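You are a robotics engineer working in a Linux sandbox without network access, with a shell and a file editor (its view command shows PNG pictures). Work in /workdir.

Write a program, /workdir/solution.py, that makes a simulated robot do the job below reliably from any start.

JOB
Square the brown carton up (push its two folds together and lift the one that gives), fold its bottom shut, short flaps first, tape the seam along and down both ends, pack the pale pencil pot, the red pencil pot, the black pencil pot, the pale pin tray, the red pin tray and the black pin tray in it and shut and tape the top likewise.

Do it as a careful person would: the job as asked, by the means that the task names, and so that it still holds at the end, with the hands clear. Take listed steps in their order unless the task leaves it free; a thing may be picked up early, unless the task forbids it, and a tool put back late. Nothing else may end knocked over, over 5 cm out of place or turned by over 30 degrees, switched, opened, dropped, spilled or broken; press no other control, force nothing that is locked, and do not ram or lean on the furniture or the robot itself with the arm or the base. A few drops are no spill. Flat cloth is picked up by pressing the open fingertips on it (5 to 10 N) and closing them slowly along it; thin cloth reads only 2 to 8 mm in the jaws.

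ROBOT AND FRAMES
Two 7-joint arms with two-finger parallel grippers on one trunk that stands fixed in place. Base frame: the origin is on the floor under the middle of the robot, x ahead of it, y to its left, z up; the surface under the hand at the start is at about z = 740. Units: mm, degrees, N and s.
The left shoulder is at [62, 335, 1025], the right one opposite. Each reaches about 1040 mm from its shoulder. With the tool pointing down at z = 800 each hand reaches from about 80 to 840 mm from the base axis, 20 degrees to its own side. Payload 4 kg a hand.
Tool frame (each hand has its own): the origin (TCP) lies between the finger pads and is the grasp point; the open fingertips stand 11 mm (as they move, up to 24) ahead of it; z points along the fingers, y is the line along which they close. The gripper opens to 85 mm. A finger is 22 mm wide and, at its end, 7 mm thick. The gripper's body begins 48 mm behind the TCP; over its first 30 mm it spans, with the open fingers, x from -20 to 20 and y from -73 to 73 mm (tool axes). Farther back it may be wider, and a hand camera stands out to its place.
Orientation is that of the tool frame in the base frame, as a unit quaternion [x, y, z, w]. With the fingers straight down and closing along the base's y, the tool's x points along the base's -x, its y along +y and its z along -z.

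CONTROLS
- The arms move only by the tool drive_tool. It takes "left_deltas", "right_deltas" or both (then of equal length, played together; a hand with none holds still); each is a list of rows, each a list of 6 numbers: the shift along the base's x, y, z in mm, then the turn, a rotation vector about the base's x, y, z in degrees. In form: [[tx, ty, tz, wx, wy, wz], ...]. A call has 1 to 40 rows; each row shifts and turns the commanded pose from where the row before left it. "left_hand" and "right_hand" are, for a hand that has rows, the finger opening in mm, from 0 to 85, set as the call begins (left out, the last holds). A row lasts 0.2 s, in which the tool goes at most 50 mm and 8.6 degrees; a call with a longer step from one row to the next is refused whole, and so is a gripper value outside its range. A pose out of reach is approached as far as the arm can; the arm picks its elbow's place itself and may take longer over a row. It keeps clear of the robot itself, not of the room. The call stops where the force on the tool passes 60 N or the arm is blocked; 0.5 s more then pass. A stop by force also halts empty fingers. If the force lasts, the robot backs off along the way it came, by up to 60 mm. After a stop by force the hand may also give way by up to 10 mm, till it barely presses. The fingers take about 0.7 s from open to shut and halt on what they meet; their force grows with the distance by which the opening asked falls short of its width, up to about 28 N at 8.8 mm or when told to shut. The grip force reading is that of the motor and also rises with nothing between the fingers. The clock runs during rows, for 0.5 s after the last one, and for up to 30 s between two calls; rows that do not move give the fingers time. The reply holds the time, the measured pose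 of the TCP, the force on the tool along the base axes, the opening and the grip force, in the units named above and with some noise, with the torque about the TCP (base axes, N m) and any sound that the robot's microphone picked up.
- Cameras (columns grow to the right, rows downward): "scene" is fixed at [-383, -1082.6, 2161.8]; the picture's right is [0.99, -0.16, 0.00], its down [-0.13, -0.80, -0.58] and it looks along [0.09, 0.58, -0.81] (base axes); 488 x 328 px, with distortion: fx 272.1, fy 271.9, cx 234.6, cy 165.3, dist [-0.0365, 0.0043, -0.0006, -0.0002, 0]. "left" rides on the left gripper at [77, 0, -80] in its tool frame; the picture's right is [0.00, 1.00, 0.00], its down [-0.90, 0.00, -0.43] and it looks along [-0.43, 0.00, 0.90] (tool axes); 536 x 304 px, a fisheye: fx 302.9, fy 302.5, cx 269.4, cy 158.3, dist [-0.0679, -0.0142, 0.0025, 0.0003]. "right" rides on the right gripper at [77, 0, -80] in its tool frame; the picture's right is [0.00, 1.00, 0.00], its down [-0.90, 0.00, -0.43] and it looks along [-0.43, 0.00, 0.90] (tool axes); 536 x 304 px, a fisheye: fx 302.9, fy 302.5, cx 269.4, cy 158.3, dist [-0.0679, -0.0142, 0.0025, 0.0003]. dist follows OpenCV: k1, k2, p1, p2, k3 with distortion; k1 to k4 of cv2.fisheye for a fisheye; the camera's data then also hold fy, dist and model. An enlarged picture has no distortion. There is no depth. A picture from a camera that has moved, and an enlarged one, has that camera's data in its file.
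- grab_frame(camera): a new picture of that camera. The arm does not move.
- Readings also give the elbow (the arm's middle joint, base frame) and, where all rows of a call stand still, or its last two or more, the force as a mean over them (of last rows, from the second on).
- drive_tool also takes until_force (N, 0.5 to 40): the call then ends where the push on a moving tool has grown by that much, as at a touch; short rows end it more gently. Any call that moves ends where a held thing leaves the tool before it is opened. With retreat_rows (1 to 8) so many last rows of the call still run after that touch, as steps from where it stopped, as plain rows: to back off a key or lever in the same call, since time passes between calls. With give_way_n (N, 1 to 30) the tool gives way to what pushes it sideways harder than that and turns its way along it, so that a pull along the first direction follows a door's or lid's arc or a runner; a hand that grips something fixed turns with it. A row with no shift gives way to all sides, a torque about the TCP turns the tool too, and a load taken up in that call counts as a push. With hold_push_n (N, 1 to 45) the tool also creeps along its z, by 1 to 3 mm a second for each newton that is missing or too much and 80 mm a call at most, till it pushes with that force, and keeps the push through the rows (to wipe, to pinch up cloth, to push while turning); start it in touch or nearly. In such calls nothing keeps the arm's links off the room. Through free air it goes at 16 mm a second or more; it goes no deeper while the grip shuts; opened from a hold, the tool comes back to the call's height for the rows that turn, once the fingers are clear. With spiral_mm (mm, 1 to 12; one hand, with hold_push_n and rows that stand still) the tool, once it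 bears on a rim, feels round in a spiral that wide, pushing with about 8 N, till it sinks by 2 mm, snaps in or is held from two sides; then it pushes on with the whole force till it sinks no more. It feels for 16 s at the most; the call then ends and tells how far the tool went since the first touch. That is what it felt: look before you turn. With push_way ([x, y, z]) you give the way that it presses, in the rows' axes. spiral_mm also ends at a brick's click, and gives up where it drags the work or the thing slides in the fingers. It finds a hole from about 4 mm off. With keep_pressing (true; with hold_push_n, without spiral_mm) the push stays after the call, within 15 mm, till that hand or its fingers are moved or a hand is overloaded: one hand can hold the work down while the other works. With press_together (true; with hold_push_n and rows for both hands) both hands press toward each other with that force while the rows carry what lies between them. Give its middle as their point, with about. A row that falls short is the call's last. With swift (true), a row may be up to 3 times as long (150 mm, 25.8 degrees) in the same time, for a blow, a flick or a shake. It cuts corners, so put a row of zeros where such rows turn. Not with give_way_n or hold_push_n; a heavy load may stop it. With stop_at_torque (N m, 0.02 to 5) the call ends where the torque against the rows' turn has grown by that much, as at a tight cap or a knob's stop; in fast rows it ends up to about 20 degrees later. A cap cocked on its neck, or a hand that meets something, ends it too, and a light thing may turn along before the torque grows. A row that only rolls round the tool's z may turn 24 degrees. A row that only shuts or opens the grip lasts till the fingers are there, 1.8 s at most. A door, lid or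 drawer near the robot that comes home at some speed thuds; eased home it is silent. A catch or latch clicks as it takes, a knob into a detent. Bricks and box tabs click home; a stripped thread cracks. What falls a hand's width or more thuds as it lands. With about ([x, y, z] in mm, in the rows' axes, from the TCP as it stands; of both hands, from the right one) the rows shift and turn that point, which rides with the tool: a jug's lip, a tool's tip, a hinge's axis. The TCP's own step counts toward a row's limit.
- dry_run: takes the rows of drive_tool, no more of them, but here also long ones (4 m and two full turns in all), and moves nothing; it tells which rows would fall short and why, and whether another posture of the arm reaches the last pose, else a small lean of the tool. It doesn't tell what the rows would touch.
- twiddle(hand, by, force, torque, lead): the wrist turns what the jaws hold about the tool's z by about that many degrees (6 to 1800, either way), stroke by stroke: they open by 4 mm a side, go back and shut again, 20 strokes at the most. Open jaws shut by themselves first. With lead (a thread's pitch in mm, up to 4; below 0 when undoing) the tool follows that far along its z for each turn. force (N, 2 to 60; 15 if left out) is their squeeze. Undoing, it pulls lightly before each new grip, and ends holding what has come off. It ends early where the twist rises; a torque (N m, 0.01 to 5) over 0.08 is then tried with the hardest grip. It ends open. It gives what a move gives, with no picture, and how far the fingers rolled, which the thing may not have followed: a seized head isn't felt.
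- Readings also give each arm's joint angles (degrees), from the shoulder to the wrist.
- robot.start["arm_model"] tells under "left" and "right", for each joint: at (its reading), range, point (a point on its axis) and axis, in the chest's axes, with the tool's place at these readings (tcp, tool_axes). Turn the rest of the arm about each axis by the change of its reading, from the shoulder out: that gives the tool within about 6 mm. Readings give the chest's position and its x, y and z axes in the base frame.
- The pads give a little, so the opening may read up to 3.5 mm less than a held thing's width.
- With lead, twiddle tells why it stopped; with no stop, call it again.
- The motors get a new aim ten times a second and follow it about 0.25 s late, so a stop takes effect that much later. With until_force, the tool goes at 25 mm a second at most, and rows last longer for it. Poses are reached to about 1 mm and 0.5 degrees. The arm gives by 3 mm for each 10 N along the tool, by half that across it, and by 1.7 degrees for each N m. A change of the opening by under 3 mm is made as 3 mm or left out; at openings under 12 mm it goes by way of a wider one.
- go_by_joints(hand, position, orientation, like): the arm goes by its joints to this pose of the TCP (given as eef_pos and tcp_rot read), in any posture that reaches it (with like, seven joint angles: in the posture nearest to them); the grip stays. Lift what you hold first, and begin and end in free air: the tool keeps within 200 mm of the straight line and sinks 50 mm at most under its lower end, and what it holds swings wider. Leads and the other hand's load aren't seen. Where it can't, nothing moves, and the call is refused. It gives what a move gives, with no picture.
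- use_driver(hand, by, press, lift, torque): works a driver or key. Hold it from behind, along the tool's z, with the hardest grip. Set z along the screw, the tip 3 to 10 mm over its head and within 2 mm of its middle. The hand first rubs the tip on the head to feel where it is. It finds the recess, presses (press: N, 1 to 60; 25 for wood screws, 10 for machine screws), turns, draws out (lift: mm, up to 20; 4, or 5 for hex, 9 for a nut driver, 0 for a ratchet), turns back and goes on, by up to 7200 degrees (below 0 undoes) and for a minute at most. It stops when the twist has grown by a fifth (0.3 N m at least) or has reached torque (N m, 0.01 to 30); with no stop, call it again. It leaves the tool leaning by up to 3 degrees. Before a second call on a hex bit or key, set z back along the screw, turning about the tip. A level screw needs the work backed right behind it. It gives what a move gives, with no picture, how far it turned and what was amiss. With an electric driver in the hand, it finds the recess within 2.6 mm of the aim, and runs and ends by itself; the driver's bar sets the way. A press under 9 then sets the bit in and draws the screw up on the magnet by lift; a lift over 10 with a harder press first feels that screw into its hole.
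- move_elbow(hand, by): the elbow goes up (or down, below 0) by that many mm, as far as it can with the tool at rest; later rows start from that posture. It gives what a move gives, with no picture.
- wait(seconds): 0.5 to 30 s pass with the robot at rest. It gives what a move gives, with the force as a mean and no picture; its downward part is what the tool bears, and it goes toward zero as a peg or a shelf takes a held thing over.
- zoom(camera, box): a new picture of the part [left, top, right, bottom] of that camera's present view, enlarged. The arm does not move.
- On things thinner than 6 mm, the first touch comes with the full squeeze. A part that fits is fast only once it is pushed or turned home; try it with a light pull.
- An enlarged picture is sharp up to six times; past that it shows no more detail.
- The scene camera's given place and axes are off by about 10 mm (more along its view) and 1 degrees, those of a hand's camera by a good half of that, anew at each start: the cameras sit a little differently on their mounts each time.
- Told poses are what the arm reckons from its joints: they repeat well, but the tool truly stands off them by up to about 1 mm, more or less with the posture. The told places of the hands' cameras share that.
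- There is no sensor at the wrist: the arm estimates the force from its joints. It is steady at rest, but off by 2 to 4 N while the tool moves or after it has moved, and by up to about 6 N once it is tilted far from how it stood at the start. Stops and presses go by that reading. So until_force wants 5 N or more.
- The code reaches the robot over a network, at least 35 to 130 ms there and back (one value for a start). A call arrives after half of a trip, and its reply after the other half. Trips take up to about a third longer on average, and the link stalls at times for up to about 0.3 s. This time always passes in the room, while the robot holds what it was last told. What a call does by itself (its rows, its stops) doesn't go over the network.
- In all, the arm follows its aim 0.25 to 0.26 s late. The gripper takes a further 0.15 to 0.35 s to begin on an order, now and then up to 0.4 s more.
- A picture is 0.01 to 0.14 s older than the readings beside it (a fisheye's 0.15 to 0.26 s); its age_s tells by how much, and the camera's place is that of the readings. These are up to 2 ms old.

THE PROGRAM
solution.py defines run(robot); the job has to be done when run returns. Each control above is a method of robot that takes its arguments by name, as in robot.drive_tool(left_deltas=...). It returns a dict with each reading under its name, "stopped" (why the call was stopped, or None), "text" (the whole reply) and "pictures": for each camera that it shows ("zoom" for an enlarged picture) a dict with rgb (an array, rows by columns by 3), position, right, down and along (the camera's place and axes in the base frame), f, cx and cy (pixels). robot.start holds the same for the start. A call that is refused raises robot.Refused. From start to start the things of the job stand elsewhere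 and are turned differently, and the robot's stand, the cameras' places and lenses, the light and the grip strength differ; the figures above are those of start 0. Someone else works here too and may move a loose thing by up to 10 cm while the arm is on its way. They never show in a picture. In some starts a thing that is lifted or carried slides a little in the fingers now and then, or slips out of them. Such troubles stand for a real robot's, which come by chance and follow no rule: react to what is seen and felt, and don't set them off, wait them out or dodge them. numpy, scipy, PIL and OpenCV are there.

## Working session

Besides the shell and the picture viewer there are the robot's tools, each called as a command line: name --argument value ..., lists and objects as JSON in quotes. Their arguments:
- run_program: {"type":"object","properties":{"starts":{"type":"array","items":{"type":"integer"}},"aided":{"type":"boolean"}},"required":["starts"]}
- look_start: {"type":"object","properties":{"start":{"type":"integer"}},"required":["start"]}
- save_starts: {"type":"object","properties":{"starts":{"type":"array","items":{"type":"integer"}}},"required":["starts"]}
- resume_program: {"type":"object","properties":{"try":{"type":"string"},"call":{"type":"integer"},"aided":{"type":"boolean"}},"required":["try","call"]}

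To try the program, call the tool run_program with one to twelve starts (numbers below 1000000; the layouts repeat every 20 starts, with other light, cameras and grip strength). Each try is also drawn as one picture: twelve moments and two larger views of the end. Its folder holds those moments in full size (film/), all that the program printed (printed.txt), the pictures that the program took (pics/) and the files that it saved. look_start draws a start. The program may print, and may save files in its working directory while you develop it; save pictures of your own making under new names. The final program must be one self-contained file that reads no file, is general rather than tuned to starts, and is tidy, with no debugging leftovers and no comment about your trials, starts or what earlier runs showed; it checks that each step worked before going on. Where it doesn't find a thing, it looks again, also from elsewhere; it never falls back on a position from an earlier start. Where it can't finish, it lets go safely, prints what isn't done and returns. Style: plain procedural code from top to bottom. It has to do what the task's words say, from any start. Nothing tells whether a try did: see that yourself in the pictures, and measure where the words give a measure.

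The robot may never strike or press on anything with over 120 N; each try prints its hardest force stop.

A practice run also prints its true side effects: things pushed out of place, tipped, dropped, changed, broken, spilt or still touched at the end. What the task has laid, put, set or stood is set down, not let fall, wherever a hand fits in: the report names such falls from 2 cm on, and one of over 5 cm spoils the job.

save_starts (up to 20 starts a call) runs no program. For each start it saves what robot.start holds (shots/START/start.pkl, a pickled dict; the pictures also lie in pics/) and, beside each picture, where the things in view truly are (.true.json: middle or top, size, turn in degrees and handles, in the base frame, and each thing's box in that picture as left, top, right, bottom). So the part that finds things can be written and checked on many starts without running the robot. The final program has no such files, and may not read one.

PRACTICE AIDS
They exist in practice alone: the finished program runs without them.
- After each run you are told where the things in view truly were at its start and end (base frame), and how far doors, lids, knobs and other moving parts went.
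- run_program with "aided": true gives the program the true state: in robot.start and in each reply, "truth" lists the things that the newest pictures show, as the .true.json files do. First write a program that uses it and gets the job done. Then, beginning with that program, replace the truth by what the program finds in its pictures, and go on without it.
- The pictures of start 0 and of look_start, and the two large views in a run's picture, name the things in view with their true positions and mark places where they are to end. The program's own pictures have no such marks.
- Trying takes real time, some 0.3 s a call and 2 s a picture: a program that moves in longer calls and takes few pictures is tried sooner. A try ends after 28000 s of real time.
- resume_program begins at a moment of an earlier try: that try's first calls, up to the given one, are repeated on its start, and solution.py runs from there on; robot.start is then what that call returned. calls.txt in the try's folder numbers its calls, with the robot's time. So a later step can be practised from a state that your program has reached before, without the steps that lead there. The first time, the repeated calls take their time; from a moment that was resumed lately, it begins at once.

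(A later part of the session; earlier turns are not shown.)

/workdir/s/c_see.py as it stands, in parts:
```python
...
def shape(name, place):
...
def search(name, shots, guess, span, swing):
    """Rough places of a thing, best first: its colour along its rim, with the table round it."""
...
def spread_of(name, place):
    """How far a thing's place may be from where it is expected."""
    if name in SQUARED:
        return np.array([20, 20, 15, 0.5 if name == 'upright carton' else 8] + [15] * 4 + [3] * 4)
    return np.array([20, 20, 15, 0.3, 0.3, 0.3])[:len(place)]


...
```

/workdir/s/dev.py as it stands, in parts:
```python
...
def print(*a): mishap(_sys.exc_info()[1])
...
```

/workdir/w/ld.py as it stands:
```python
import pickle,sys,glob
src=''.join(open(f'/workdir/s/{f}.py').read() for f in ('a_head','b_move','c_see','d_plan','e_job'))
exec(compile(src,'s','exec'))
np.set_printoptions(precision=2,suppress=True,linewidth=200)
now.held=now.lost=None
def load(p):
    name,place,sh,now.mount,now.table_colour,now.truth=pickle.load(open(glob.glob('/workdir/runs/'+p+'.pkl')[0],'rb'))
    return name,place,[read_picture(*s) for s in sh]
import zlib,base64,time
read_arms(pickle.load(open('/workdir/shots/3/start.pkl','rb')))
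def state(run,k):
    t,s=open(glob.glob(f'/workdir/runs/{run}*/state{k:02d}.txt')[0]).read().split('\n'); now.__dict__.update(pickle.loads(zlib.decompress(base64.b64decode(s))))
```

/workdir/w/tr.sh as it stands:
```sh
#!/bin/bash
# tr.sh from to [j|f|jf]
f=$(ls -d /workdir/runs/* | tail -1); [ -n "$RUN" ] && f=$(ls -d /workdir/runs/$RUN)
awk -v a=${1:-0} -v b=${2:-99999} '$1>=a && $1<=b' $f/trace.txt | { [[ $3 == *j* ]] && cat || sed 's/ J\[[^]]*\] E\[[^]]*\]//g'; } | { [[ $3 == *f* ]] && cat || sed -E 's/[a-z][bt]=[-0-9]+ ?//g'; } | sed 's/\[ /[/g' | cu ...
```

resume_program --try "083_start74" --call 152 --aided true

```text
start 74: the program ran to its end; ended at 415 s after 18 calls; force stops 0; side effects: tape gun is still touched; picture: runs/084_start74/film.png
truly, at the start (base frame, mm): brown carton middle [365.0, -180.0, 742.0], turned -98.0 degrees; pale pencil pot middle [258.0, 233.0, 775.0], turned 136.0 degrees; brown carton inside top [324.0, -173.0, 823.0], turned -98.0 degrees; red pencil pot middle [450.0, 117.0, 775.0], turned -104.0 degrees; black pencil pot middle [346.0, 183.0, 775.0], turned -20.0 degrees; pale pin tray middle [253.0, 109.0, 757.0], turned 95.0 degrees; red pin tray middle [434.0, 5.0, 757.0], turned -104.0 degrees; black pin tray middle [455.0, 245.0, 757.0], turned 73.0 degrees; brown carton left top flap middle [454.0, -162.0, 748.0], turned to 0.0 degrees (shut 90.0, open 0.0); leaflet middle [653.0, -150.0, 873.0], turned -87.0 degrees; brown carton left wall middle [370.0, -150.0, 748.0], turned to 2.0 degrees (shut 90.0, open 0.0); brown carton front top flap middle [453.0, -193.0, 742.0], turned to 0.0 degrees (shut 90.0, open 0.0); brown carton left bottom flap middle [286.0, -137.0, 748.0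], turned to 0.0 degrees (shut 90.0, open 0.0); brown carton front bottom flap middle [277.0, -166.0, 742.0], turned to 0.0 degrees (shut 90.0, open 0.0); brown carton back top flap middle [430.0, -351.0, 751.0], turned to 0.0 degrees (shut 90.0, open 0.0); brown carton back wall middle [342.0, -338.0, 751.0], turned to 178.0 degrees (shut 90.0, open 0.0)
truly, at the end (base frame, mm): brown carton middle [354.0, -332.0, 869.0], turned -82.0 degrees; pale pencil pot middle [258.0, 233.0, 775.0], turned 136.0 degrees; red pencil pot middle [450.0, 117.0, 775.0], turned -104.0 degrees; black pencil pot middle [346.0, 183.0, 775.0], turned -20.0 degrees; pale pin tray middle [253.0, 109.0, 757.0], turned 95.0 degrees; red pin tray middle [434.0, 5.0, 757.0], turned -104.0 degrees; black pin tray middle [455.0, 245.0, 757.0], turned 73.0 degrees; red tape gun middle [463.0, -626.0, 864.0], turned 25.0 degrees; brown carton right wall middle [450.0, -432.0, 869.0], turned to 89.9 degrees (shut 90.0, open 0.0); brown carton right top flap middle [450.0, -432.0, 784.0], turned to -0.0 degrees (shut 90.0, open 0.0); brown carton right bottom flap middle [445.0, -392.0, 915.0], turned to 87.1 degrees (shut 90.0, open 0.0); paper label middle [496.0, 670.0, 816.0], turned -90.0 degrees; wire nail middle [382.0, 683.0, 774.0], turned -90.0 degrees; wire nail middle [382.0, 725.0, 774.0], turned -90.0 degrees; peen hammer middle [278.0, 662.0, 788.0], turned -90.0 degrees; wire nail middle [382.0, 767.0, 774.0], turned -90.0 degrees
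truly, parts that move: brown carton left top flap turns from 90 (shut) to 0 (open) degrees: 0 at the start, 0 to 0 on the way, 0 at the end; brown carton left wall turns from 90 (shut) to 0 (open) degrees: 2 at the start, 2 to 133.8 on the way, 89.9 at the end; brown carton front top flap turns from 90 (shut) to 0 (open) degrees: 0 at the start, 0 to 2.4 on the way, 0.8 at the end; brown carton left bottom flap turns from 90 (shut) to 0 (open) degrees: 0 at the start, 0 to 94.4 on the way, 87.1 at the end; brown carton front bottom flap turns from 90 (shut) to 0 (open) degrees: 0 at the start, 0 to 90.5 on the way, 49.7 at the end; brown carton back top flap turns from 90 (shut) to 0 (open) degrees: 0 at the start, -0.8 to 1.4 on the way, 0.7 at the end; brown carton back wall turns from 90 (shut) to 0 (open) degrees: 178 at the start, 46.2 to 178 on the way, 90.1 at the end; brown carton back bottom flap turns from 90 (shut) to 0 (open) degrees: 0 at the start, -2.4 to 90.3 on the way, 47.2 at the end
393.9 [427.6, -661.2, 771.7] [1.5, -0.4, 1.2] [-0.13, -0.03, 0.43] 22.4 36.0 [([464.0, -625.0, 769.0], 25.0, 0)] None
394.9 [427.6, -661.0, 779.9] [2.2, -0.7, -3.7] [-0.11, 0.28, 0.42] 22.4 36.3 [([464.0, -625.0, 777.0], 25.0, 0)] None
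395.7 [428.3, -661.6, 788.2] [0.0, -1.5, 0.2] [0.41, -0.31, 0.6] 22.0 1.9 [([464.0, -626.0, 769.0], 25.0, 0)] None
396.4 [427.0, -661.0, 794.9] [1.9, -0.3, -5.0] [-0.03, 0.09, 0.36] 22.0 35.8 [([462.0, -626.0, 775.0], 25.0, 1)] None
397.2 [428.0, -661.2, 803.3] [1.9, -0.8, -3.5] [-0.21, 0.36, 0.53] 22.0 35.9 [([463.0, -626.0, 784.0], 25.0, 0)] None
398.0 [427.7, -661.0, 811.1] [2.2, -0.2, -4.7] [-0.17, 0.06, 0.39] 22.0 35.6 [([463.0, -626.0, 792.0], 25.0, 0)] None
398.8 [427.5, -661.0, 819.4] [-0.7, -0.8, -4.2] [-0.01, -0.03, 0.46] 22.0 36.0 [([463.0, -626.0, 800.0], 25.0, 0)] None
399.6 [427.3, -661.5, 827.1] [2.1, -0.4, -4.7] [-0.07, 0.1, 0.41] 22.0 35.5 [([463.0, -626.0, 808.0], 25.0, 0)] None
400.3 [427.9, -661.0, 835.4] [0.7, 0.5, -5.5] [-0.11, -0.21, 0.24] 22.0 35.8 [([463.0, -626.0, 816.0], 25.0, 0)] None
401.1 [428.1, -661.0, 843.4] [-0.4, 0.0, -4.3] [-0.01, -0.07, 0.33] 22.0 35.7 [([463.0, -626.0, 824.0], 25.0, 0)] None
401.9 [427.7, -661.0, 851.4] [0.6, 0.0, -4.2] [-0.1, 0.08, 0.46] 22.0 35.5 [([463.0, -626.0, 832.0], 25.0, 0)] None
402.7 [427.6, -661.0, 859.7] [1.2, 0.5, -5.8] [-0.15, -0.02, 0.28] 22.0 35.8 [([463.0, -626.0, 840.0], 25.0, 0)] None
403.5 [427.5, -660.9, 866.5] [1.3, -1.1, -4.8] [0.09, -0.11, 0.68] 22.0 35.9 [([463.0, -625.0, 847.0], 25.0, 0)] None
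404.3 [427.6, -661.1, 875.7] [1.1, -0.6, -3.1] [-0.01, 0.24, 0.34] 22.0 35.8 [([463.0, -626.0, 856.0], 25.0, 0)] None
405.0 [427.6, -660.9, 883.0] [0.3, -1.0, -3.0] [-0.15, 0.16, 0.35] 22.0 36.1 [([463.0, -626.0, 863.0], 25.0, 0)] None
407.6 [427.7, -661.1, 883.1] [0.4, -0.8, -3.3] [-0.18, 0.17, 0.36] 22.0 35.5 [([463.0, -626.0, 864.0], 25.0, 0)] None
410.2 [427.7, -661.1, 883.1] [0.5, -0.9, -3.3] [-0.17, 0.17, 0.36] 22.0 36.1 [([463.0, -626.0, 864.0], 25.0, 0)] None
412.8 [427.7, -661.1, 883.1] [0.5, -0.8, -3.3] [-0.17, 0.17, 0.37] 22.0 35.8 [([463.0, -626.0, 864.0], 25.0, 0)] None
415.3 [427.7, -661.1, 883.1] [0.5, -0.9, -3.3] [-0.18, 0.16, 0.37] 22.0 35.4 [([463.0, -626.0, 864.0], 25.0, 0)] None
```

```bash
cd /workdir/runs/083_start74; ls v*gun*.png | tail -14; python3 - <<'E'
import cv2,glob,numpy as np
f=sorted(glob.glob('v*gun*.png'))
ims=[cv2.imread(f[-9]),cv2.imread(f[-5])]
w=max(i.shape[1] for i in ims)
cv2.imwrite('/workdir/w/o.png',np.vstack([np.pad(i,((0,0),(0,w-i.shape[1]),(0,0))) for i in ims]))
E
cat /workdir/s/c_see.py
```

```text
v023_tape_gun.png
v024_tape_gun.png
v026_tape_gun.png
v027_tape_gun.png
v028_tape_gun.png
v029_tape_gun.png
v030_tape_gun.png
v031_tape_gun.png
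v032_tape_gun.png
v033_tape_gun.png
v034_tape_gun.png
v035_tape_gun.png
v036_tape_gun.png
v037_tape_gun.png


# ---------------------------------------------------------------- shapes of the things
# A shape is a list of convex solids, each given by its corner points. A thing's place is
# x, y and yaw. For the squared carton its skew and the angles of its eight flaps follow,
# for a thing that has fallen over the way it lies.

def carton_frame(name, place):
    """The squared carton's middle and its axes: u, across the seam, and along the tube."""
    u, v = heading(place[2])
    if name == 'lying carton':
        return np.array([*place[:2], TABLE + 3 + 80 * cos(place[3])]), np.column_stack([u, UP, -v])
    height = HALF_HEIGHT + (FLAP - 1 if name == 'inverted carton' else 2)
    return np.array([*place[:2], TABLE + height]), np.column_stack([u, v, UP])


def carton_shape(name, place):
    middle, axes = carton_frame(name, place)
    u, across, tube = axes.T
    across, end = across * cos(place[3]) + u * sin(place[3]), u * cos(place[3]) - across * sin(place[3])
    solids = [middle + block((-HALF_LENGTH, HALF_LENGTH), (-HALF_WIDTH, HALF_WIDTH),
                             (-HALF_HEIGHT, HALF_HEIGHT)) @ np.array([u, across, tube])]
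    walls = [(s * HALF_LENGTH * u, s * end, 77 * across, -4) for s in (-1, 1)]
    walls += [(s * HALF_WIDTH * across, s * axes[:, 1], 108 * u, 0) for s in (-1, 1)]
    for angle, (way, (wall, out, half, drop)) in zip(place[4:], product((tube, -tube), walls)):
        flap = FLAP * (way * cos(angle) - out * sin(angle))
        solids.append(middle + wall + way * (HALF_HEIGHT + drop)
                      + block((-1, 1), (0, 1), (-3, 0)) @ np.array([half, flap, out * cos(angle) + way * sin(angle)]))
    return solids


def shape(name, place):
    if name in ITEMS:
        length, width, height = ITEMS[name]
        solids = [block((-length / 2, length / 2), (-width / 2, width / 2), (0, height))]
    elif name == 'flat carton':
        solids = [block((-190, 190), (-46, 46), (0, 9)), block((-187, 187), (-129, 129), (0, 9))]
    elif name == 'tape gun':
        solids = [drum(*HUB[:2], 54, (5, 53)), block((-153, -23), (-28, -6), (15, 43)),
                  drum(*ROLLER[:2], 12, (4, 54))]
    elif name == 'leaflet':
        solids = [np.vstack([block((-210, 210), (-97, 97), (0,)), block((-210, 210), (0,), (265,))])]
    else:
        return carton_shape(name, place)
    if len(place) > 3:
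        solids = [(solid - np.vstack(solids)[:, 2].mean() * UP) @ spin(place[3:]).T for solid in solids]
        solids = [solid - np.vstack(solids)[:, 2].min() * UP for solid in solids]
    return [solid @ turn(UP, place[2]).T + [*place[:2], TABLE] for solid in solids]


def others(*names):
    return {name: place for name, place in now.places.items() if name not in names}


def carton():
    """The name that the carton goes by, as it now lies or stands."""
    return next(name for name in now.places if 'carton' in name)


# ---------------------------------------------------------------- pictures

def ramp(value, low, high):
    return np.clip((value - low) / (high - low), 0, 1)


def read_picture(hand, picture, hands):
    """A picture with its colours taken relative to the table's, and the hands masked out."""
    rgb = picture['rgb'].astype(np.float32) + 2
    red, green, blue = rgb.transpose(2, 0, 1)
    table = (green > 1.2 * red) & (blue > 1.08 * red) & (green > 40)
    if table.mean() > 0.1 or hand not in now.table_colour:
        now.table_colour[hand] = np.median(rgb[table], axis=0)
    rgb /= now.table_colour[hand]
    red, green, blue = cv2.GaussianBlur(rgb, (0, 0), 0.6).transpose(2, 0, 1)
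    shot = SimpleNamespace(hand=hand, hands=hands, picture=picture, rgb=rgb, warm=np.log(2 * red / (green + blue)),
                           yellow=np.log(green / blue), light=np.log((red + green + blue) / 3), solids=None)
    hidden = np.zeros(rgb.shape[:2], np.uint8)
    eye, axes = camera(shot)
    for name, ((position, rotation), gap) in hands.items():
        for solid in hand_blocks(gap) + (now.load if now.held and name == now.holder else []):
            corners = solid @ rotation.T + position
            ahead = (corners - eye) @ axes[:, 2] > 15
            if ahead.sum() >= 4:
                cv2.fillConvexPoly(hidden, cv2.convexHull(project(shot, corners[ahead]).astype(np.int32)), 1)
    shot.clear = 1 - cv2.dilate(hidden, np.ones((15, 15))).astype(np.float32)
    return shot


def camera(shot, mount=None):
    """The camera's place and axes, put right by the error of its mount."""
    mount = now.mount[shot.hand] if mount is None else mount
    axes = np.column_stack([shot.picture[k] for k in ('right', 'down', 'along')])
    return shot.picture['position'] + axes @ mount[:3], axes @ spin(mount[3:])


def project(shot, points, mount=None):
    eye, axes = camera(shot, mount)
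    lens, local = shot.picture, (points - eye) @ axes
    radius = np.hypot(local[..., 0], local[..., 1]) + 1e-9
    angle = np.minimum(np.arctan2(radius, local[..., 2]), 1.4)
    bent = angle * np.polyval([*lens['dist'][::-1], 1], angle ** 2)
    return local[..., :2] * (bent / radius)[..., None] * [lens['f'], lens['fy']] + [lens['cx'], lens['cy']]


def sample(image, pixels):
    return cv2.remap(np.asarray(image, np.float32), pixels.astype(np.float32), None, cv2.INTER_LINEAR)


def colour_of(name, shot):
    """How much each pixel looks like the thing, from 0 to 1."""
    warm, light = shot.warm, shot.light
    if name == 'table':
        return ramp(warm, 0.32, 0.2) * ramp(shot.yellow, -0.2, -0.12)
    if name == 'leaflet':
        return ramp(warm, 0.22, 0.3) * ramp(warm, 0.55, 0.45) * ramp(light, 0.1, 0.35)
    if name == 'tape gun':
        return ramp(warm, 0.85, 1.0)
    if 'carton' in name:
        return ramp(warm, 0.5, 0.62) * ramp(warm, 1.15, 0.95)
    if 'red' in name:
        return ramp(warm, 0.85, 1.1) * ramp(shot.yellow, 0.65, 0.5)
    if 'pale' in name:
        return ramp(warm, 0.35, 0.48) * ramp(warm, 0.8, 0.68) * ramp(light, 0.05, 0.4)
    return ramp(warm, 0.28, 0.42) * ramp(warm, 1.0, 0.8) * ramp(light, -0.1, -0.4)


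# ---------------------------------------------------------------- finding things

def level_map(shots, name, height, middle, span, cell):
    """A level cut through the scene: the colour's mean and its greatest value over the shots."""
    steps = np.arange(-span, span + cell / 2, cell)
    grid = np.stack(np.broadcast_arrays(middle[0] + steps[None], middle[1] + steps[:, None], height), -1)
    pixels = [project(shot, grid) for shot in shots]
    seen = np.array([sample(shot.clear, p) for shot, p in zip(shots, pixels)])
    values = seen * [sample(colour_of(name, shot), p) for shot, p in zip(shots, pixels)]
    return values.sum(0) / np.maximum(seen.sum(0), 1), values.max(0), grid


def search(name, shots, guess, span, swing):
    """Rough places of a thing, best first: its colour along its rim, with the table round it."""
    cell, rim = (2.5, 3) if name in ITEMS else (4, 3)
    solids = shape(name, np.r_[0, 0, 0, guess[3:]])
    solids = solids[:1] if name in SQUARED else solids
    height = TABLE if name == 'leaflet' else np.mean([solid[:, 2].max() for solid in solids])
    radius = int(np.linalg.norm(np.vstack(solids)[:, :2], axis=1).max() / cell) + 7
    colour, _, grid = level_map(shots, name, height, guess, span + radius * cell, cell)
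    _, table, _ = level_map(shots, 'table', height, guess, span + radius * cell, cell)
    if name == now.lost:
        for solid in [solid for thing in others(name).items() for solid in shape(*thing)]:
            cv2.fillConvexPoly(colour, cv2.convexHull(((solid - grid[0, 0])[:, :2] / cell).astype(np.int32)), 0)
    found = []
    for yaw in guess[2] + np.arange(-swing, swing + 1, 10 if name in ITEMS else 3):
        mask = np.zeros((2 * radius + 1,) * 2, np.uint8)
        for solid in solids:
            corners = (solid @ turn(UP, yaw).T)[:, :2] / cell + radius
            cv2.fillConvexPoly(mask, cv2.convexHull(np.round(corners * 16).astype(np.int32)), 1, shift=4)
        inner = mask - cv2.erode(mask, None, iterations=rim)
        outer = cv2.dilate(mask, None, iterations=4) - cv2.dilate(mask, None, iterations=1)
        inside, outside = [cv2.matchTemplate(image.astype(np.float32), (band / band.sum()).astype(np.float32),
                                             cv2.TM_CCORR) for image, band in ((colour, inner), (table, outer))]
        score = inside * (0.2 + outside)
        row, column = np.unravel_index(score.argmax(), score.shape)
        found.append((score.max(), np.r_[grid[row + radius, column + radius, :2], yaw, guess[3:]]))
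    found.sort(key=lambda entry: -entry[0])
    places = []
    for score, place in found:
        if score >= 0.65 * found[0][0] and all(np.abs(place - other).max() > 20 for other in places):
            places.append(place)
    return places[:3]


def outline(solids, shot):
    """Points on the silhouette, as weights of the solids' corners, and its outward normals."""
    corners = np.vstack(solids)
    eye, axes = camera(shot)
    ahead = unit(corners.mean(0) - eye)
    local = (corners - eye) @ tool_axes(ahead, axes[:, 0])
    flat = local[:, :2] / np.maximum(local[:, 2:], 20) * shot.picture['f']
    starts = np.cumsum([0] + [len(solid) for solid in solids])
    rings = [a + cv2.convexHull(flat[a:b].astype(np.float32), returnPoints=False)[:, 0]
             for a, b in zip(starts, starts[1:])]
    first, second = np.concatenate(rings), np.concatenate([np.roll(ring, -1) for ring in rings])
    counts = np.maximum(1, np.linalg.norm(flat[second] - flat[first], axis=1) / 5).astype(int)
    share = np.concatenate([(np.arange(n) + 0.5) / n for n in counts])[:, None]
    first, second = np.repeat(first, counts), np.repeat(second, counts)
    weights = np.eye(len(corners))[first] * (1 - share) + np.eye(len(corners))[second] * share
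    along = flat[second] - flat[first]
    beyond = weights @ flat + 2 * along[:, ::-1] * [1, -1] / (np.linalg.norm(along, axis=1)[:, None] + 1e-9)
    free = np.ones(len(weights), bool)
    for ring in rings:
        edges, offsets = flat[np.roll(ring, -1)] - flat[ring], beyond[:, None] - flat[ring]
        free &= (edges[:, 0] * offsets[..., 1] - edges[:, 1] * offsets[..., 0] < 0).any(1)
    points = weights[free] @ corners
    along = project(shot, points + 0.01 * (corners[second] - corners[first])[free]) - project(shot, points)
    return weights[free], along[:, ::-1] * [1, -1] / (np.linalg.norm(along, axis=1)[:, None] + 1e-9)


def find_edges(shot, inside, pixels, normals, reach):
    """Where, along each normal, the thing gives way to its background (nan: nowhere near)."""
    steps = np.arange(-reach - 3, reach + 3.1, 0.5)
    lines = pixels[:, None] + steps[:, None] * normals[:, None]
    thing, clear = sample(inside, lines) > 0, sample(shot.clear, lines) > 0.99
    crossing = thing[:, 2:-7] & thing[:, 4:-5] & ~thing[:, 5:-4] & ~thing[:, 9:] & clear[:, :-9] & clear[:, 9:]
    rough = steps[4:-5][np.where(crossing, np.abs(steps[4:-5]), np.inf).argmin(1)] + 0.25
    rgb = sample(shot.rgb, lines)
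    change = np.gradient(rgb.mean(2), axis=1) ** 2 + 4 * np.gradient(rgb[..., 0] - rgb[..., 1:].mean(2), axis=1) ** 2
    weight = change ** 1.5 * (np.abs(steps - rough[:, None]) < 2.6) + 1e-12
    middle = len(steps) // 2
    telling = clear[:, middle] & (crossing.any(1) | ~thing[:, middle - 5])
    return np.where(crossing.any(1), weight @ steps / weight.sum(1), np.nan), telling


def fit(model, guess, spread, shots, reaches=(10, 6, 3), inside=lambda shot: shot.warm - 0.28, mounts=None):
    """Fit a model's silhouette to the shots. Returns its values and how well the shots bear it out."""
    values = np.array(guess, float)
    for reach in reaches:
        matches, near, told, drawn = [], 0, 0, 0
        for shot in shots:
            solids = shot.solids or model(values)
            weights, normals = outline(solids, shot)
            pixels = project(shot, weights @ np.vstack(solids))
            closeness = max(1, 500 / np.linalg.norm(np.vstack(solids).mean(0) - camera(shot)[0]))
            offsets, telling = find_edges(shot, inside(shot), pixels, normals, round(reach * closeness))
            good = np.isfinite(offsets)
            matches.append((shot, weights[good], normals[good], (pixels + offsets[:, None] * normals)[good]))
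            near += (np.abs(offsets[good]) < 1.5 * closeness).sum()
            told += telling.sum()
            drawn += (sample(shot.clear, pixels[None]) > 0.99).sum()

        def misses(trial):
            corners = np.vstack(model(trial))
            errors = np.concatenate([((project(shot, w @ (np.vstack(shot.solids) if shot.solids else corners),
                                               mounts and trial[mounts[shot.hand]]) - edge) * n).sum(1)
                                     for shot, w, n, edge in matches])
            soft = reach / 4
            return np.r_[np.sign(errors) * soft * np.sqrt(np.log1p((errors / soft) ** 2)) / 2, (trial - guess) / spread]

        values = least_squares(misses, values, x_scale=spread, diff_step=None, max_nfev=8).x
        for hand, columns in (mounts or {}).items():
            now.mount[hand] = values[columns]
    return values, near / max(told, 0.3 * drawn, 27)


def spread_of(name, place):
    """How far a thing's place may be from where it is expected."""
    if name in SQUARED:
        return np.array([20, 20, 15, 0.5 if name == 'upright carton' else 8] + [15] * 4 + [3] * 4)
    return np.array([20, 20, 15, 0.3, 0.3, 0.3])[:len(place)]


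def locate(name, shots, guess, span=130, swing=45, trusted=True):
    """A thing's place from the shots, and how sure that is: first where it was, then round about."""
    def refine(place):
        place, sure = fit(lambda p: shape(name, p), place, spread_of(name, place), shots, (12, 8, 4, 3))
        place[2] = (place[2] + 180) % 360 - 180
        return place, sure
    results = [refine(guess)] if trusted else []
    if not results or results[0][1] < 0.75:
        results += [refine(place) for place in search(name, shots, np.array(guess, float), span, swing)]
    return max(results, key=lambda result: result[1])


def in_room_of(thing, name, place):
    """The place, shifted and turned so that its shape takes up the same room as the thing."""
    def middle(name, place):
        corners = np.vstack(shape(name, np.r_[0, 0, 0, place[3:]]))
        return turn(UP, thing[1][2]) @ (corners.min(0) + corners.max(0)) / 2
    return np.r_[thing[1][:2] + (middle(*thing) - middle(name, place))[:2], thing[1][2], place[3:]]


def flap_angles(name, shots):
    """The upper flaps' angles: those at which their free edges stand out best. Edges in line with the hinge
    count for less, and a short flap that does not stand out is taken to be folded in."""
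    top, u, v = top_of(name)
    angles, rim = np.arange(-36, 67), np.array([(-1, 25), (-1, FLAP), (0, FLAP), (1, FLAP), (1, 25)])
    edges, found = between(rim[:-1], rim[1:], 16), []
    for out, hinge, half, least in [(-u, -111 * u - 4 * UP, 77 * v, 0.72), (u, 111 * u - 4 * UP, 77 * v, 0.72),
                                    (-v, -81 * v, 108 * u, 0), (v, 81 * v, 108 * u, 0)]:
        ways, contrasts = np.outer(cos(angles), UP) - np.outer(sin(angles), out), []
        for shot in shots:
            pixels = project(shot, top + hinge + edges[..., :1] * half + edges[..., 1:] * ways[:, None, None])
            along = pixels[:, -1:] - pixels[:, :1]
            across = along[..., ::-1] * [1, -1] / np.linalg.norm(along, axis=-1, keepdims=True)
            first, second = [sample(np.dstack([5 * shot.light, 10 * shot.warm]), side.reshape(len(angles), -1, 2))
                             for side in (pixels - across, pixels + across)]
            change = np.clip(second - first, -1, 1).reshape(pixels.shape).mean(1)
            facing = np.abs(np.cross(ways, unit(half)) @ unit(camera(shot)[0] - top - hinge))
            contrasts.append(np.minimum(np.linalg.norm(change, axis=-1), 1).mean(1) * np.clip(12 * facing, 0.65, 1))
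        contrast = np.convolve(np.mean(contrasts, axis=0), [0.25, 0.5, 0.25], 'same')
        found.append(angles[contrast.argmax()] if contrast.max() > least else 88)
    return np.array(found)


def tape_shows(shot, line, across):
    """At which points of the line a strip of tape stands out, by its colour or its sheen."""
    pixels = project(shot, line[:, None] + np.outer([-10, 10, -48, 48], across))
    warmer, lighter = [sample(image, pixels) @ [0.5, 0.5, -0.5, -0.5] for image in (shot.warm, shot.light)]
    return warmer + np.maximum(lighter, 0) > 0.13


def taped_ends(name, place, shots):
    """How much of the tape's legs each shot shows on the carton's end, next to the flaps that are shut."""
    middle, axes = carton_frame(name, place)
    legs = np.outer(np.linspace(6, 38, 10), axes[:, 2] * (1 if place[4] > 45 else -1))
    return np.array([tape_shows(shot, middle + SIDE[shot.hand] * 112 * axes[:, 0] + legs, axes[:, 1]).mean()
                     for shot in shots])


def of_fingertips(shot):
    """The shot as one of the hand's own fingertips, whose place is known."""
    (position, rotation), gap = shot.hands[shot.hand]
    tips = [block((-11, 11), (s * gap / 2, s * (gap / 2 + 7)), tip_reach(gap) - np.array([14, 0])) for s in (-1, 1)]
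    return SimpleNamespace(**vars(shot) | {'clear': np.ones_like(shot.clear),
                                           'solids': [tip @ rotation.T + position for tip in tips]})


def calibrate(shots):
    """Fit the things and both cameras' mounts together, so that all the shots agree."""
    shots = shots + [of_fingertips(shot) for shot in shots]
    names = [name for name in now.places if name != 'leaflet']
    mounts = {hand: 3 * len(names) + 6 * i + np.arange(6) for i, hand in enumerate(HANDS)}

    def scene(values):
        return [solid for i, name in enumerate(names) for solid in shape(name, values[3 * i:3 * i + 3])]
    guess = np.r_[np.concatenate([now.places[name] for name in names]), now.mount['left'], now.mount['right']]
    spread = np.r_[np.tile([20, 20, 15], len(names)), np.tile([6, 6, 12, 1, 1, 1], 2)]
    values, agreement = fit(scene, guess, spread, shots, (12, 8, 5, 3), mounts=mounts)
    now.places.update({name: values[3 * i:3 * i + 3] for i, name in enumerate(names)})
    return agreement


def table_edges(shots):
    """The lines that bound the table's top."""
    _, seen, grid = level_map(shots, 'table', TABLE, (550, -200), 800, 8)
    _, patches, sizes, _ = cv2.connectedComponentsWithStats(
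        cv2.morphologyEx((seen > 0.7).astype(np.uint8), cv2.MORPH_OPEN, np.ones((3, 3))))
    areas = sizes[1:, cv2.CC_STAT_AREA]
    return ConvexHull(grid[np.isin(patches, 1 + np.flatnonzero(areas > 0.15 * areas.max()))][:, :2]).equations
```

View /workdir/w/o.png

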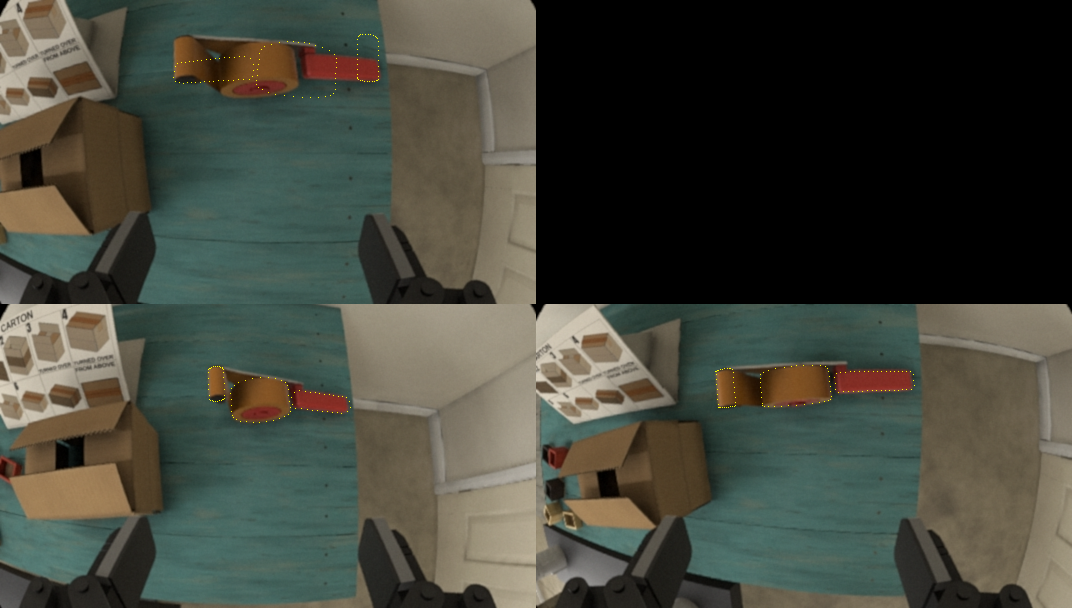

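```bash
cd /workdir; RUN=083_start70 w/tr.sh 800 1010 | grep -v 'stand_by\|withdraw' | cut -c1-200; awk '$1>800 || $1=="!!"' runs/083_start70/log.txt | cut -c1-170 | tail -50
```

```text
806.8 come_near:4 R[340 -700 1099] F[0 0 0] g15 |[498 -338 790] y-91 t90
812.4 come_near:4 R[424 2 914] F[0 -1 0] g24 |lw=89 [498 -338 790] y-91 t90
813.9 shift_item:13 R[425 3 867] F[-1 -1 0] g24 |lw=89 [498 -338 790] y-91 t90
817.0 shift_item:16 R[424 3 815] F[-1 -2 1] g24 |lw=89 [498 -338 790] y-91 t90
819.4 take:3 R[425 3 815] F[-1 -2 0] g6 |lw=89 [498 -338 790] y-91 t90
823.3 shift_item:22 L[340 700 1099] F[1 -2 0] g15 R[436 -221 1021] F[1 -1 0] g0 |lw=89 [498 -338 790] y-91 t90 [424 -181 775] y71 t0 heard: thud STOP stopped in row 17 (right hand): the held thing lef
837.3 shoot_from:2 L[340 699 1100] F[0 -1 0] g15 R[339 -699 1101] F[0 0 -1] g0 |[498 -338 790] y-91 t90
842.6 shoot_from:2 L[353 -176 1106] F[1 -1 -1] g85 R[350 -498 1107] F[-1 -1 -1] g85 |lw=89 [498 -338 790] y-91 t90
843.6 shoot_from:5 L[354 -176 1107] F[1 -1 -1] g85 R[349 -498 1107] F[-1 -1 -1] g85 |lw=89 [498 -338 790] y-91 t90
850.8 shoot_from:2 R[349 -498 1107] F[-1 1 0] g85 |[498 -338 790] y-91 t90
855.6 go_by_joints:3 R[364 -135 1095] F[-1 -2 0] g85 |lw=89 [498 -338 790] y-91 t90
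856.8 shoot_from:2 R[364 -135 1094] F[-2 -2 0] g85 |lw=89 [498 -338 790] y-91 t90
857.7 shoot_from:5 R[364 -135 1094] F[-2 -2 0] g85 |lw=89 [498 -338 790] y-91 t90
859.2 come_near:4 R[364 -135 1094] F[-2 -2 0] g85 |lw=89 [498 -338 790] y-91 t90
865.2 go_by_joints:3 R[401 -179 1020] F[0 -1 0] g85 |lw=89 [498 -338 790] y-91 t90
866.7 come_near:4 R[401 -179 914] F[0 -1 1] g24 |lw=89 [498 -338 790] y-91 t90
868.3 shift_item:13 R[400 -179 866] F[0 -2 -1] g24 |lw=89 [498 -338 790] y-91 t90
877.0 go_by_joints:3 L[340 701 1100] F[0 -1 0] g85 |lw=89 [498 -338 790] y-91 t90
884.0 shoot_from:2 L[340 699 1101] F[0 0 -1] g85 R[340 -700 1100] F[-2 -1 -2] g24 |[498 -338 790] y-91 t90
889.3 shoot_from:2 L[354 -177 1106] F[0 -2 -1] g85 R[351 -498 1106] F[-1 -2 0] g85 |lw=89 [498 -338 790] y-91 t90
890.3 shoot_from:5 L[354 -177 1106] F[0 -2 -1] g85 R[351 -499 1106] F[-1 -2 0] g85 |lw=89 [498 -338 790] y-91 t90
898.1 come_near:4 R[351 -498 1106] F[0 -1 0] g85 |[498 -338 790] y-91 t90
901.9 go_by_joints:3 R[345 -146 1019] F[0 -2 -1] g85 |lw=89 [498 -338 790] y-91 t90
903.4 come_near:4 R[345 -146 914] F[0 -2 0] g24 |lw=89 [498 -338 790] y-91 t90
905.5 come_near:4 R[346 -147 1020] F[-1 0 -1] g24 |lw=89 [498 -338 790] y-91 t90
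907.6 come_near:4 R[447 -186 915] F[0 0 1] g24 |lw=89 [498 -338 790] y-91 t90
909.1 shift_item:13 R[448 -186 867] F[0 0 0] g24 |lw=89 [498 -338 790] y-91 t90
911.8 shift_item:16 L[340 699 1101] F[1 -1 1] g85 R[447 -185 831] F[0 0 2] g24 |lw=89 [498 -338 790] y-91 t90 STOP stopped in row 9 (right hand): the force on the tool changed
917.7 come_near:4 R[448 -185 1020] F[0 -2 0] g24 |lw=89 [498 -338 790] y-91 t90
921.6 come_near:4 R[424 -181 902] F[-3 -1 7] g78 |lw=89 [501 -334 801] y-92 t90
923.1 tip_item:6 L[340 699 1101] F[0 0 1] g85 R[425 -180 899] F[-2 -1 6] g77 |lw=89 [501 -333 803] y-92 t90 STOP stopped in row 4 (right hand): the force on the tool changed
936.2 shoot_from:2 L[341 700 1100] F[1 0 0] g85 R[340 -699 1100] F[0 -1 0] g73 |[501 -339 790] y-93 t90
941.4 shoot_from:2 L[354 -176 1106] F[0 0 -1] g85 R[350 -498 1106] F[-1 -1 0] g85 |lw=89 [501 -339 790] y-93 t90
942.4 shoot_from:5 L[354 -176 1106] F[0 0 0] g85 R[350 -498 1106] F[-1 -1 0] g85 |lw=89 [501 -339 790] y-93 t90
956.0 come_near:4 R[350 -498 1106] F[-2 0 0] g85 |[501 -339 790] y-93 t90
960.6 come_near:4 R[427 -180 900] F[-2 -1 4] g78 |lw=89 [501 -335 801] y-95 t90
962.4 tip_item:6 L[340 700 1100] F[0 0 0] g85 R[428 -178 890] F[-1 0 9] g76 |lw=89 [501 -333 805] y-96 t90 STOP stopped in row 5 (right hand): the force on the tool changed
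970.7 go_by_joints:3 L[340 700 1100] F[1 -1 0] g85 |lw=89 [501 -340 790] y-95 t90
976.7 shoot_from:2 L[341 700 1101] F[0 0 -1] g85 R[341 -700 1099] F[-1 0 0] g72 |[501 -340 790] y-95 t90
982.0 shoot_from:2 L[364 -173 1106] F[-1 -1 -1] g85 R[349 -494 1106] F[0 -2 0] g85 |lw=89 [501 -340 790] y-95 t90
982.9 shoot_from:5 L[364 -173 1107] F[-1 -1 -1] g85 R[350 -494 1106] F[0 -2 0] g85 |lw=89 [501 -340 790] y-95 t90
995.3 come_near:4 R[349 -494 1106] F[-1 0 0] g85 |[501 -340 790] y-95 t90
1002.2 come_near:4 R[426 -180 901] F[-2 -2 4] g78 |lw=89 [504 -335 802] y-97 t90
1004.1 tip_item:6 L[340 699 1100] F[0 0 -1] g85 R[426 -176 891] F[-1 0 8] g76 |lw=89 [504 -332 806] y-97 t90 STOP stopped in row 5 (right hand): the force on the tool changed
!! 689 pack:1829>shift_item:1790>move:289>check_hold:262 the red pencil pot has slipped out of the fingers heard: thud
  812 black pencil pot [419.5 -19.3  66.9] 1.00 err [-0.5 -0.3 -0.1]
  814 black pencil pot [420.  -19.4  67. ] 1.00 err [ 0.  -0.4  0. ]
!! 823 pack:1829>shift_item:1790>move:289>check_hold:262 the black pencil pot has slipped out of the fingers heard: thud
  844 upright carton [ 416 -338  -91   -1    0    1  -13  -17   90   90   90   90] 0.99 err [0.7 0.7 0. ] lb=90 lt=0 rt=-0 bt=-14 ft=-19 lw=89
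  844 upright carton [ 416 -338  -91   -1    0    1  -13  -17   90   90   90   90] 0.99 err [0.7 0.7 0. ] lb=90 lt=0 rt=-0 bt=-14 ft=-19 lw=89
  858 black pencil pot [ 424.2 -181.5 -108.5] 0.96 err [ 0.2 -0.5  0.5]
  858 black pencil pot [ 424.2 -181.5 -108.5] 0.96 err [ 0.2 -0.5  0.5]
  867 black pencil pot [ 423.5 -182.7 -108.4] 1.00 err [-0.5 -1.7  0.6]
  868 black pencil pot [ 322.3 -150.6   -0. ] 0.63 err [-101.7   30.4   19. ]
!! 868 pack:1829>shift_item:1783 the black pencil pot is no longer under the hand
  890 upright carton [ 416 -338  -91   -1    1    1  -13  -17   90   90   90   90] 0.99 err [0.6 0.6 0. ] rb=90 lt=0 rt=-0 bt=-14 ft=-19 lw=89
  890 upright carton [ 416 -338  -91   -1    1    1  -13  -17   90   90   90   90] 0.99 err [0.6 0.6 0. ] rb=90 lt=0 rt=-0 bt=-14 ft=-19 lw=89
  903 black pencil pot [ 423.3 -182.1  -19.3] 1.00 err [-0.7 -1.1 -0.3]
  908 black pencil pot [ 423.4 -182.2  -17.9] 0.98 err [-0.6 -1.2  1.1]
  909 black pencil pot [ 424.  -181.6  -17.7] 1.00 err [ 0.  -0.6  1.3]
  922 black pencil pot [ 427.6 -182.4  -18.8    0.   180.    -0. ] 0.98 err [ 3.6 -1.4  0.2]
!! 923 pack:1827>tip_item:1810>descend:311 something is in the way of the fingers
  942 upright carton [ 420 -336  -93   -1    0    1  -13  -17   90   90   90   90] 0.98 err [0.7 0.4 0. ] rb=90 rt=-0 lt=-1 bt=-14 ft=-19 lw=89
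  942 upright carton [ 420 -336  -93   -1    0    1  -13  -17   90   90   90   90] 0.98 err [0.7 0.4 0. ] rb=90 rt=-0 lt=-1 bt=-14 ft=-19 lw=89
  961 black pencil pot [ 424.5 -181.9  -18.7    0.   180.1   -0. ] 1.00 err [ 0.5 -0.9  0.3]
!! 962 pack:1827>tip_item:1810>descend:311 something is in the way of the fingers
  983 upright carton [ 420 -333  -96   -1    2    1  -13  -17   90   90   90   90] 0.99 err [0.6 0.7 0. ] rb=90 rt=-0 lt=1 bt=-14 ft=-19 lw=89
  983 upright carton [ 420 -333  -96   -1    2    1  -13  -17   90   90   90   90] 0.99 err [0.6 0.7 0. ] rb=90 rt=-0 lt=1 bt=-14 ft=-19 lw=89
  1002 black pencil pot [ 423.3 -180.3  -16.7   -0.   180.    -0. ] 1.00 err [-0.7 -0.3  0.3]
!! 1004 pack:1827>tip_item:1810>descend:311 something is in the way of the fingers
```

View /workdir/runs/083_start70/film.png

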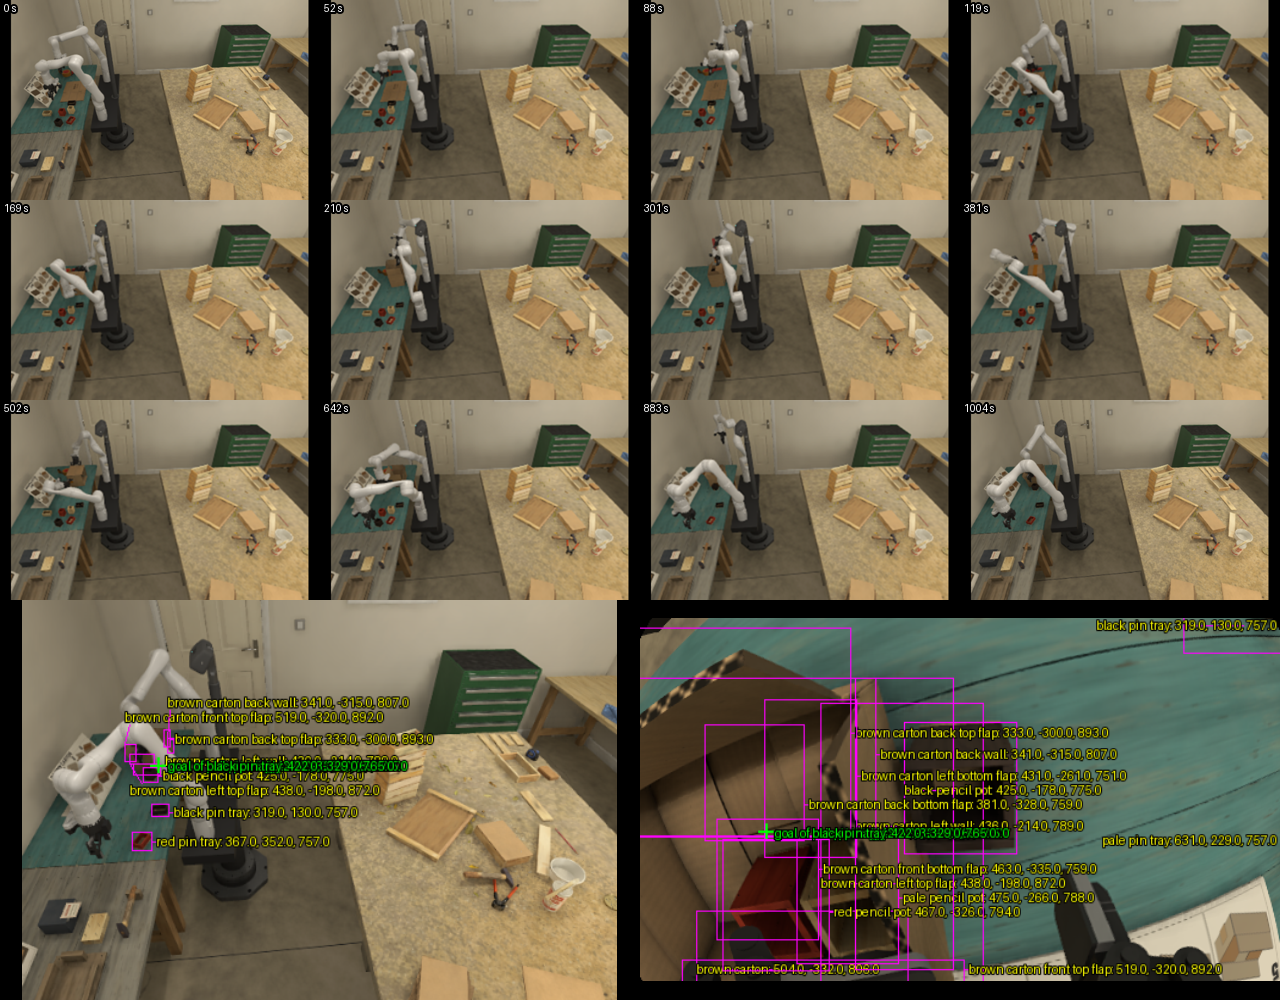

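```bash
cd /workdir; python3 - <<'E'
import glob,re
for d in sorted(glob.glob('runs/0[6789]*_start*')):
    try: L=open(d+'/trace.txt').read().splitlines()
    except: continue
    if not L or float(L[0].split()[0])>50: continue
    last=None
    for l in L:
        if ' take:3' in l: last=l
        if 'left the tool' in l and last and re.search(r'(shift_item|lower|tip_item|carry_gun|lay_tape|slide_gun|put_gun)\S* .* g0 ',l):
            h='L' if ' L[' in last else 'R'
            m=re.search(h+r'(\[[^]]*\]) F\S* \S* \S*\s*g0',l) or re.search(h+r'(\[[^]]*\])',l)
            g=re.search(h+r'\[[^]]*\] F\[[^]]*\] g(\d+)',l).group(1)
            if g=='0': print(d[5:],l.split()[0],l.split()[1],'dt %.1f'%(float(l.split()[0])-float(last.split()[0])),re.search(h+r'(\[[^]]*\])',last).group(1),m.group(1),re.search(r'row \d+',l).group(0), re.findall(r'\[[^]]*\] y-?\d+ t\d+',l)[-1:])
E
```

```text
068_start11 243.1 carry_gun:14 dt 2.9 [ 348 -697 773] [ 347 -696 1202] row 10 ['[ 335 -346 869] y-83 t90']
068_start12 250.8 carry_gun:14 dt 1.4 [ 396 -686 772] [ 396 -685 933] row 4 ['[ 438 -675 769] y10 t0']
071_start3 256.3 carry_gun:3 dt 2.2 [ 349 -638 772] [ 349 -638 849] row 5 ['[ 389 -609 769] y17 t0']
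071_start3 779.2 shift_item:18 dt 4.3 [383 77 816] [ 452 -200 1021] row 19 ['[ 407 -159 775] y-175 t0']
073_start0 610.1 shift_item:18 dt 4.9 [377 32 814] [ 475 -322 1019] row 22 ['[ 333 -193 770] y65 t85']
073_start1 348.1 carry_gun:3 dt 84.8 [ 553 -691 772] [ 446 -569 1148] row 39 ['[ 533 -686 801] y103 t51']
073_start18 340.5 carry_gun:3 dt 90.6 [ 564 -682 772] [ 476 -583 1118] row 5 ['[ 580 -644 769] y75 t0']
074_start12 772.7 shift_item:22 dt 1.9 [608 102 815] [567 61 900] row 7 ['[613 106 775] y85 t0']
074_start18 267.0 carry_gun:3 dt 8.2 [ 563 -681 772] [ 502 -664 1040] row 36 ['[ 644 -692 770] y93 t0']
074_start3 262.7 carry_gun:3 dt 4.9 [ 349 -638 772] [ 362 -640 1090] row 19 ['[ 344 -697 789] y-25 t41']
074_start9 280.6 carry_gun:3 dt 1.7 [ 440 -593 772] [ 439 -593 847] row 4 ['[ 481 -565 769] y15 t0']
074_start9 1155.6 carry_gun:3 dt 93.3 [ 437 -592 772] [ 439 -592 896] row 38 ['[ 463 -614 769] y-15 t0']
078_start23 653.1 shift_item:22 dt 2.7 [403 16 814] [416 -82 954] row 10 ['[431 -79 775] y-32 t0']
078_start23 877.3 shift_item:22 dt 2.7 [345 230 780] [378 49 866] row 11 ['[364 147 757] y152 t0']
078_start23 1124.8 carry_gun:3 dt 3.4 [ 350 -645 771] [ 397 -644 898] row 13 ['[ 446 -650 769] y0 t0']
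078_start25 591.0 shift_item:22 dt 1.2 [516 377 814] [512 377 899] row 4 ['[498 363 775] y46 t0']
078_start25 905.7 shift_item:22 dt 2.8 [420 115 778] [423 4 947] row 11 ['[460 14 757] y-30 t0']
078_start27 907.6 shift_item:22 dt 3.5 [394 1 778] [ 422 -149 984] row 15 ['[ 436 -106 757] y93 t0']
078_start28 262.8 carry_gun:3 dt 2.4 [ 441 -689 773] [ 441 -688 900] row 8 ['[ 481 -703 786] y22 t90']
078_start34 324.1 carry_gun:3 dt 89.1 [ 446 -618 772] [ 462 -571 1105] row 8 ['[ 459 -628 772] y104 t179']
078_start36 654.0 shift_item:22 dt 2.0 [401 192 815] [411 118 900] row 7 ['[337 145 766] y-16 t90']
078_start36 1211.5 carry_gun:3 dt 5.3 [ 397 -636 772] [ 485 -609 990] row 24 ['[ 642 -745 770] y82 t2']
081_start52 1102.1 carry_gun:3 dt 3.1 [ 402 -682 772] [ 434 -674 898] row 13 ['[ 468 -684 769] y-23 t0']
083_start69 314.9 carry_gun:3 dt 2.5 [ 439 -593 772] [ 440 -592 857] row 5 ['[ 487 -564 769] y11 t0']
083_start69 972.5 shift_item:22 dt 3.6 [377 183 780] [404 1 941] row 14 ['[387 19 757] y-170 t0']
083_start70 689.3 shift_item:22 dt 3.5 [461 223 814] [437 -79 899] row 15 ['[452 16 775] y85 t0']
083_start70 823.3 shift_item:22 dt 3.9 [425 3 815] [ 436 -221 1021] row 17 ['[ 424 -181 775] y71 t0']
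083_start74 251.8 carry_gun:3 dt 2.5 [ 446 -618 772] [ 458 -618 866] row 6 ['[ 473 -618 769] y28 t0']
083_start74 322.9 carry_gun:3 dt 2.7 [ 438 -657 772] [ 438 -657 860] row 5 ['[ 465 -625 769] y25 t0']
083_start74 396.2 carry_gun:3 dt 2.3 [ 428 -661 772] [ 427 -660 843] row 5 ['[ 464 -625 769] y25 t0']
083_start74 471.1 carry_gun:3 dt 6.4 [ 427 -662 772] [ 505 -647 1031] row 26 ['[ 582 -658 793] y96 t83']
083_start77 301.1 carry_gun:3 dt 2.4 [ 435 -599 772] [ 436 -598 859] row 5 ['[ 472 -572 769] y18 t0']
083_start77 378.2 carry_gun:3 dt 7.9 [ 430 -603 773] [ 498 -654 1052] row 32 ['[ 537 -605 795] y52 t90']
083_start77 1365.2 carry_gun:3 dt 2.4 [ 435 -599 772] [ 435 -599 875] row 6 ['[ 475 -593 769] y28 t0']
083_start78 388.6 carry_gun:3 dt 95.0 [ 568 -735 772] [ 525 -596 1106] row 7 ['[ 578 -689 769] y45 t0']
083_start78 1088.4 carry_gun:3 dt 4.9 [ 569 -736 772] [ 476 -716 931] row 19 ['[ 639 -788 769] y81 t0']
```

```bash
cd /workdir/w; export OMP_NUM_THREADS=1 OPENBLAS_NUM_THREADS=1; cat > t17.py <<'E'
from ld import *
state('083_start74',5); now.lost='tape gun'
for v in ('v029*','v033*','v037*'):
    name,place,shots=load('083_start74/'+v)
    g=np.array([484,-636,25,-89,-16,-16.])
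    print(v,len(shots),[p[:3].round() for p in search(name,shots,g,280,180)])
    print('  true',fit(lambda p: shape(name,p),np.array([584,-662,96,-89,-16,-16.]),spread_of(name,g),shots,(12,8,4,3)))
E
python3 t17.py; grep -h "tape gun \[.* -89\.\| tape gun \[.* 90\.  " ../runs/07[5-9]*/log.txt ../runs/08*/log.txt | awk '$0 ~ /\] 0\.[6-9]|\] 1\.0/' | uniq | cut -c1-110 | tail -20
```

```text
v029* 1 [array([ 576., -624.,   85.]), array([ 576., -644., -101.]), array([ 568., -644.,  -80.])]
  true (array([ 582.78, -663.43,   96.04,  -88.96,  -16.01,  -16.02]), np.float64(0.8409090909090909))
v033* 2 [array([ 576., -644.,   91.]), array([ 576., -640.,  -95.]), array([ 576., -664.,  -77.])]
  true (array([ 582.88, -663.65,   95.85,  -88.87,  -15.99,  -16.02]), np.float64(0.7548387096774194))
v037* 8 [array([ 572., -572.,  -86.]), array([ 568., -584.,   94.]), array([ 572., -604.,  -80.])]
  true (array([ 582.22, -661.71,   96.01,  -88.95,  -16.03,  -16.05]), np.float64(0.8484848484848485))
  309 tape gun [ 482.  -703.4   22.3   90.    -5.     5. ] 0.84 err [ 1.  -0.4  0.3]
  342 tape gun [ 450.8 -642.7   47.5   90.    -5.1    5.1] 0.88 err [2.8 0.3 0.5]
  342 tape gun [ 450.8 -642.6   47.5   90.    -5.     5. ] 0.88 err [2.8 0.4 0.5]
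  342 tape gun [ 450.8 -642.7   47.5   90.    -5.1    5.1] 0.88 err [2.8 0.3 0.5]
  361 tape gun [ 448.8 -645.4   47.2   90.    -5.1    5.1] 0.85 err [ 0.8 -2.4  0.2]
  324 tape gun [ 459.9 -657.8   40.9   90.    -5.     5. ] 0.90 err [1.9 0.2 0.9]
  352 tape gun [ 418.  -614.8   62.7   90.    -5.1    5.1] 0.88 err [3.  1.2 0.7]
  370 tape gun [ 416.6 -616.7   62.3   90.    -5.1    5.1] 0.94 err [ 1.6 -0.7  0.3]
```

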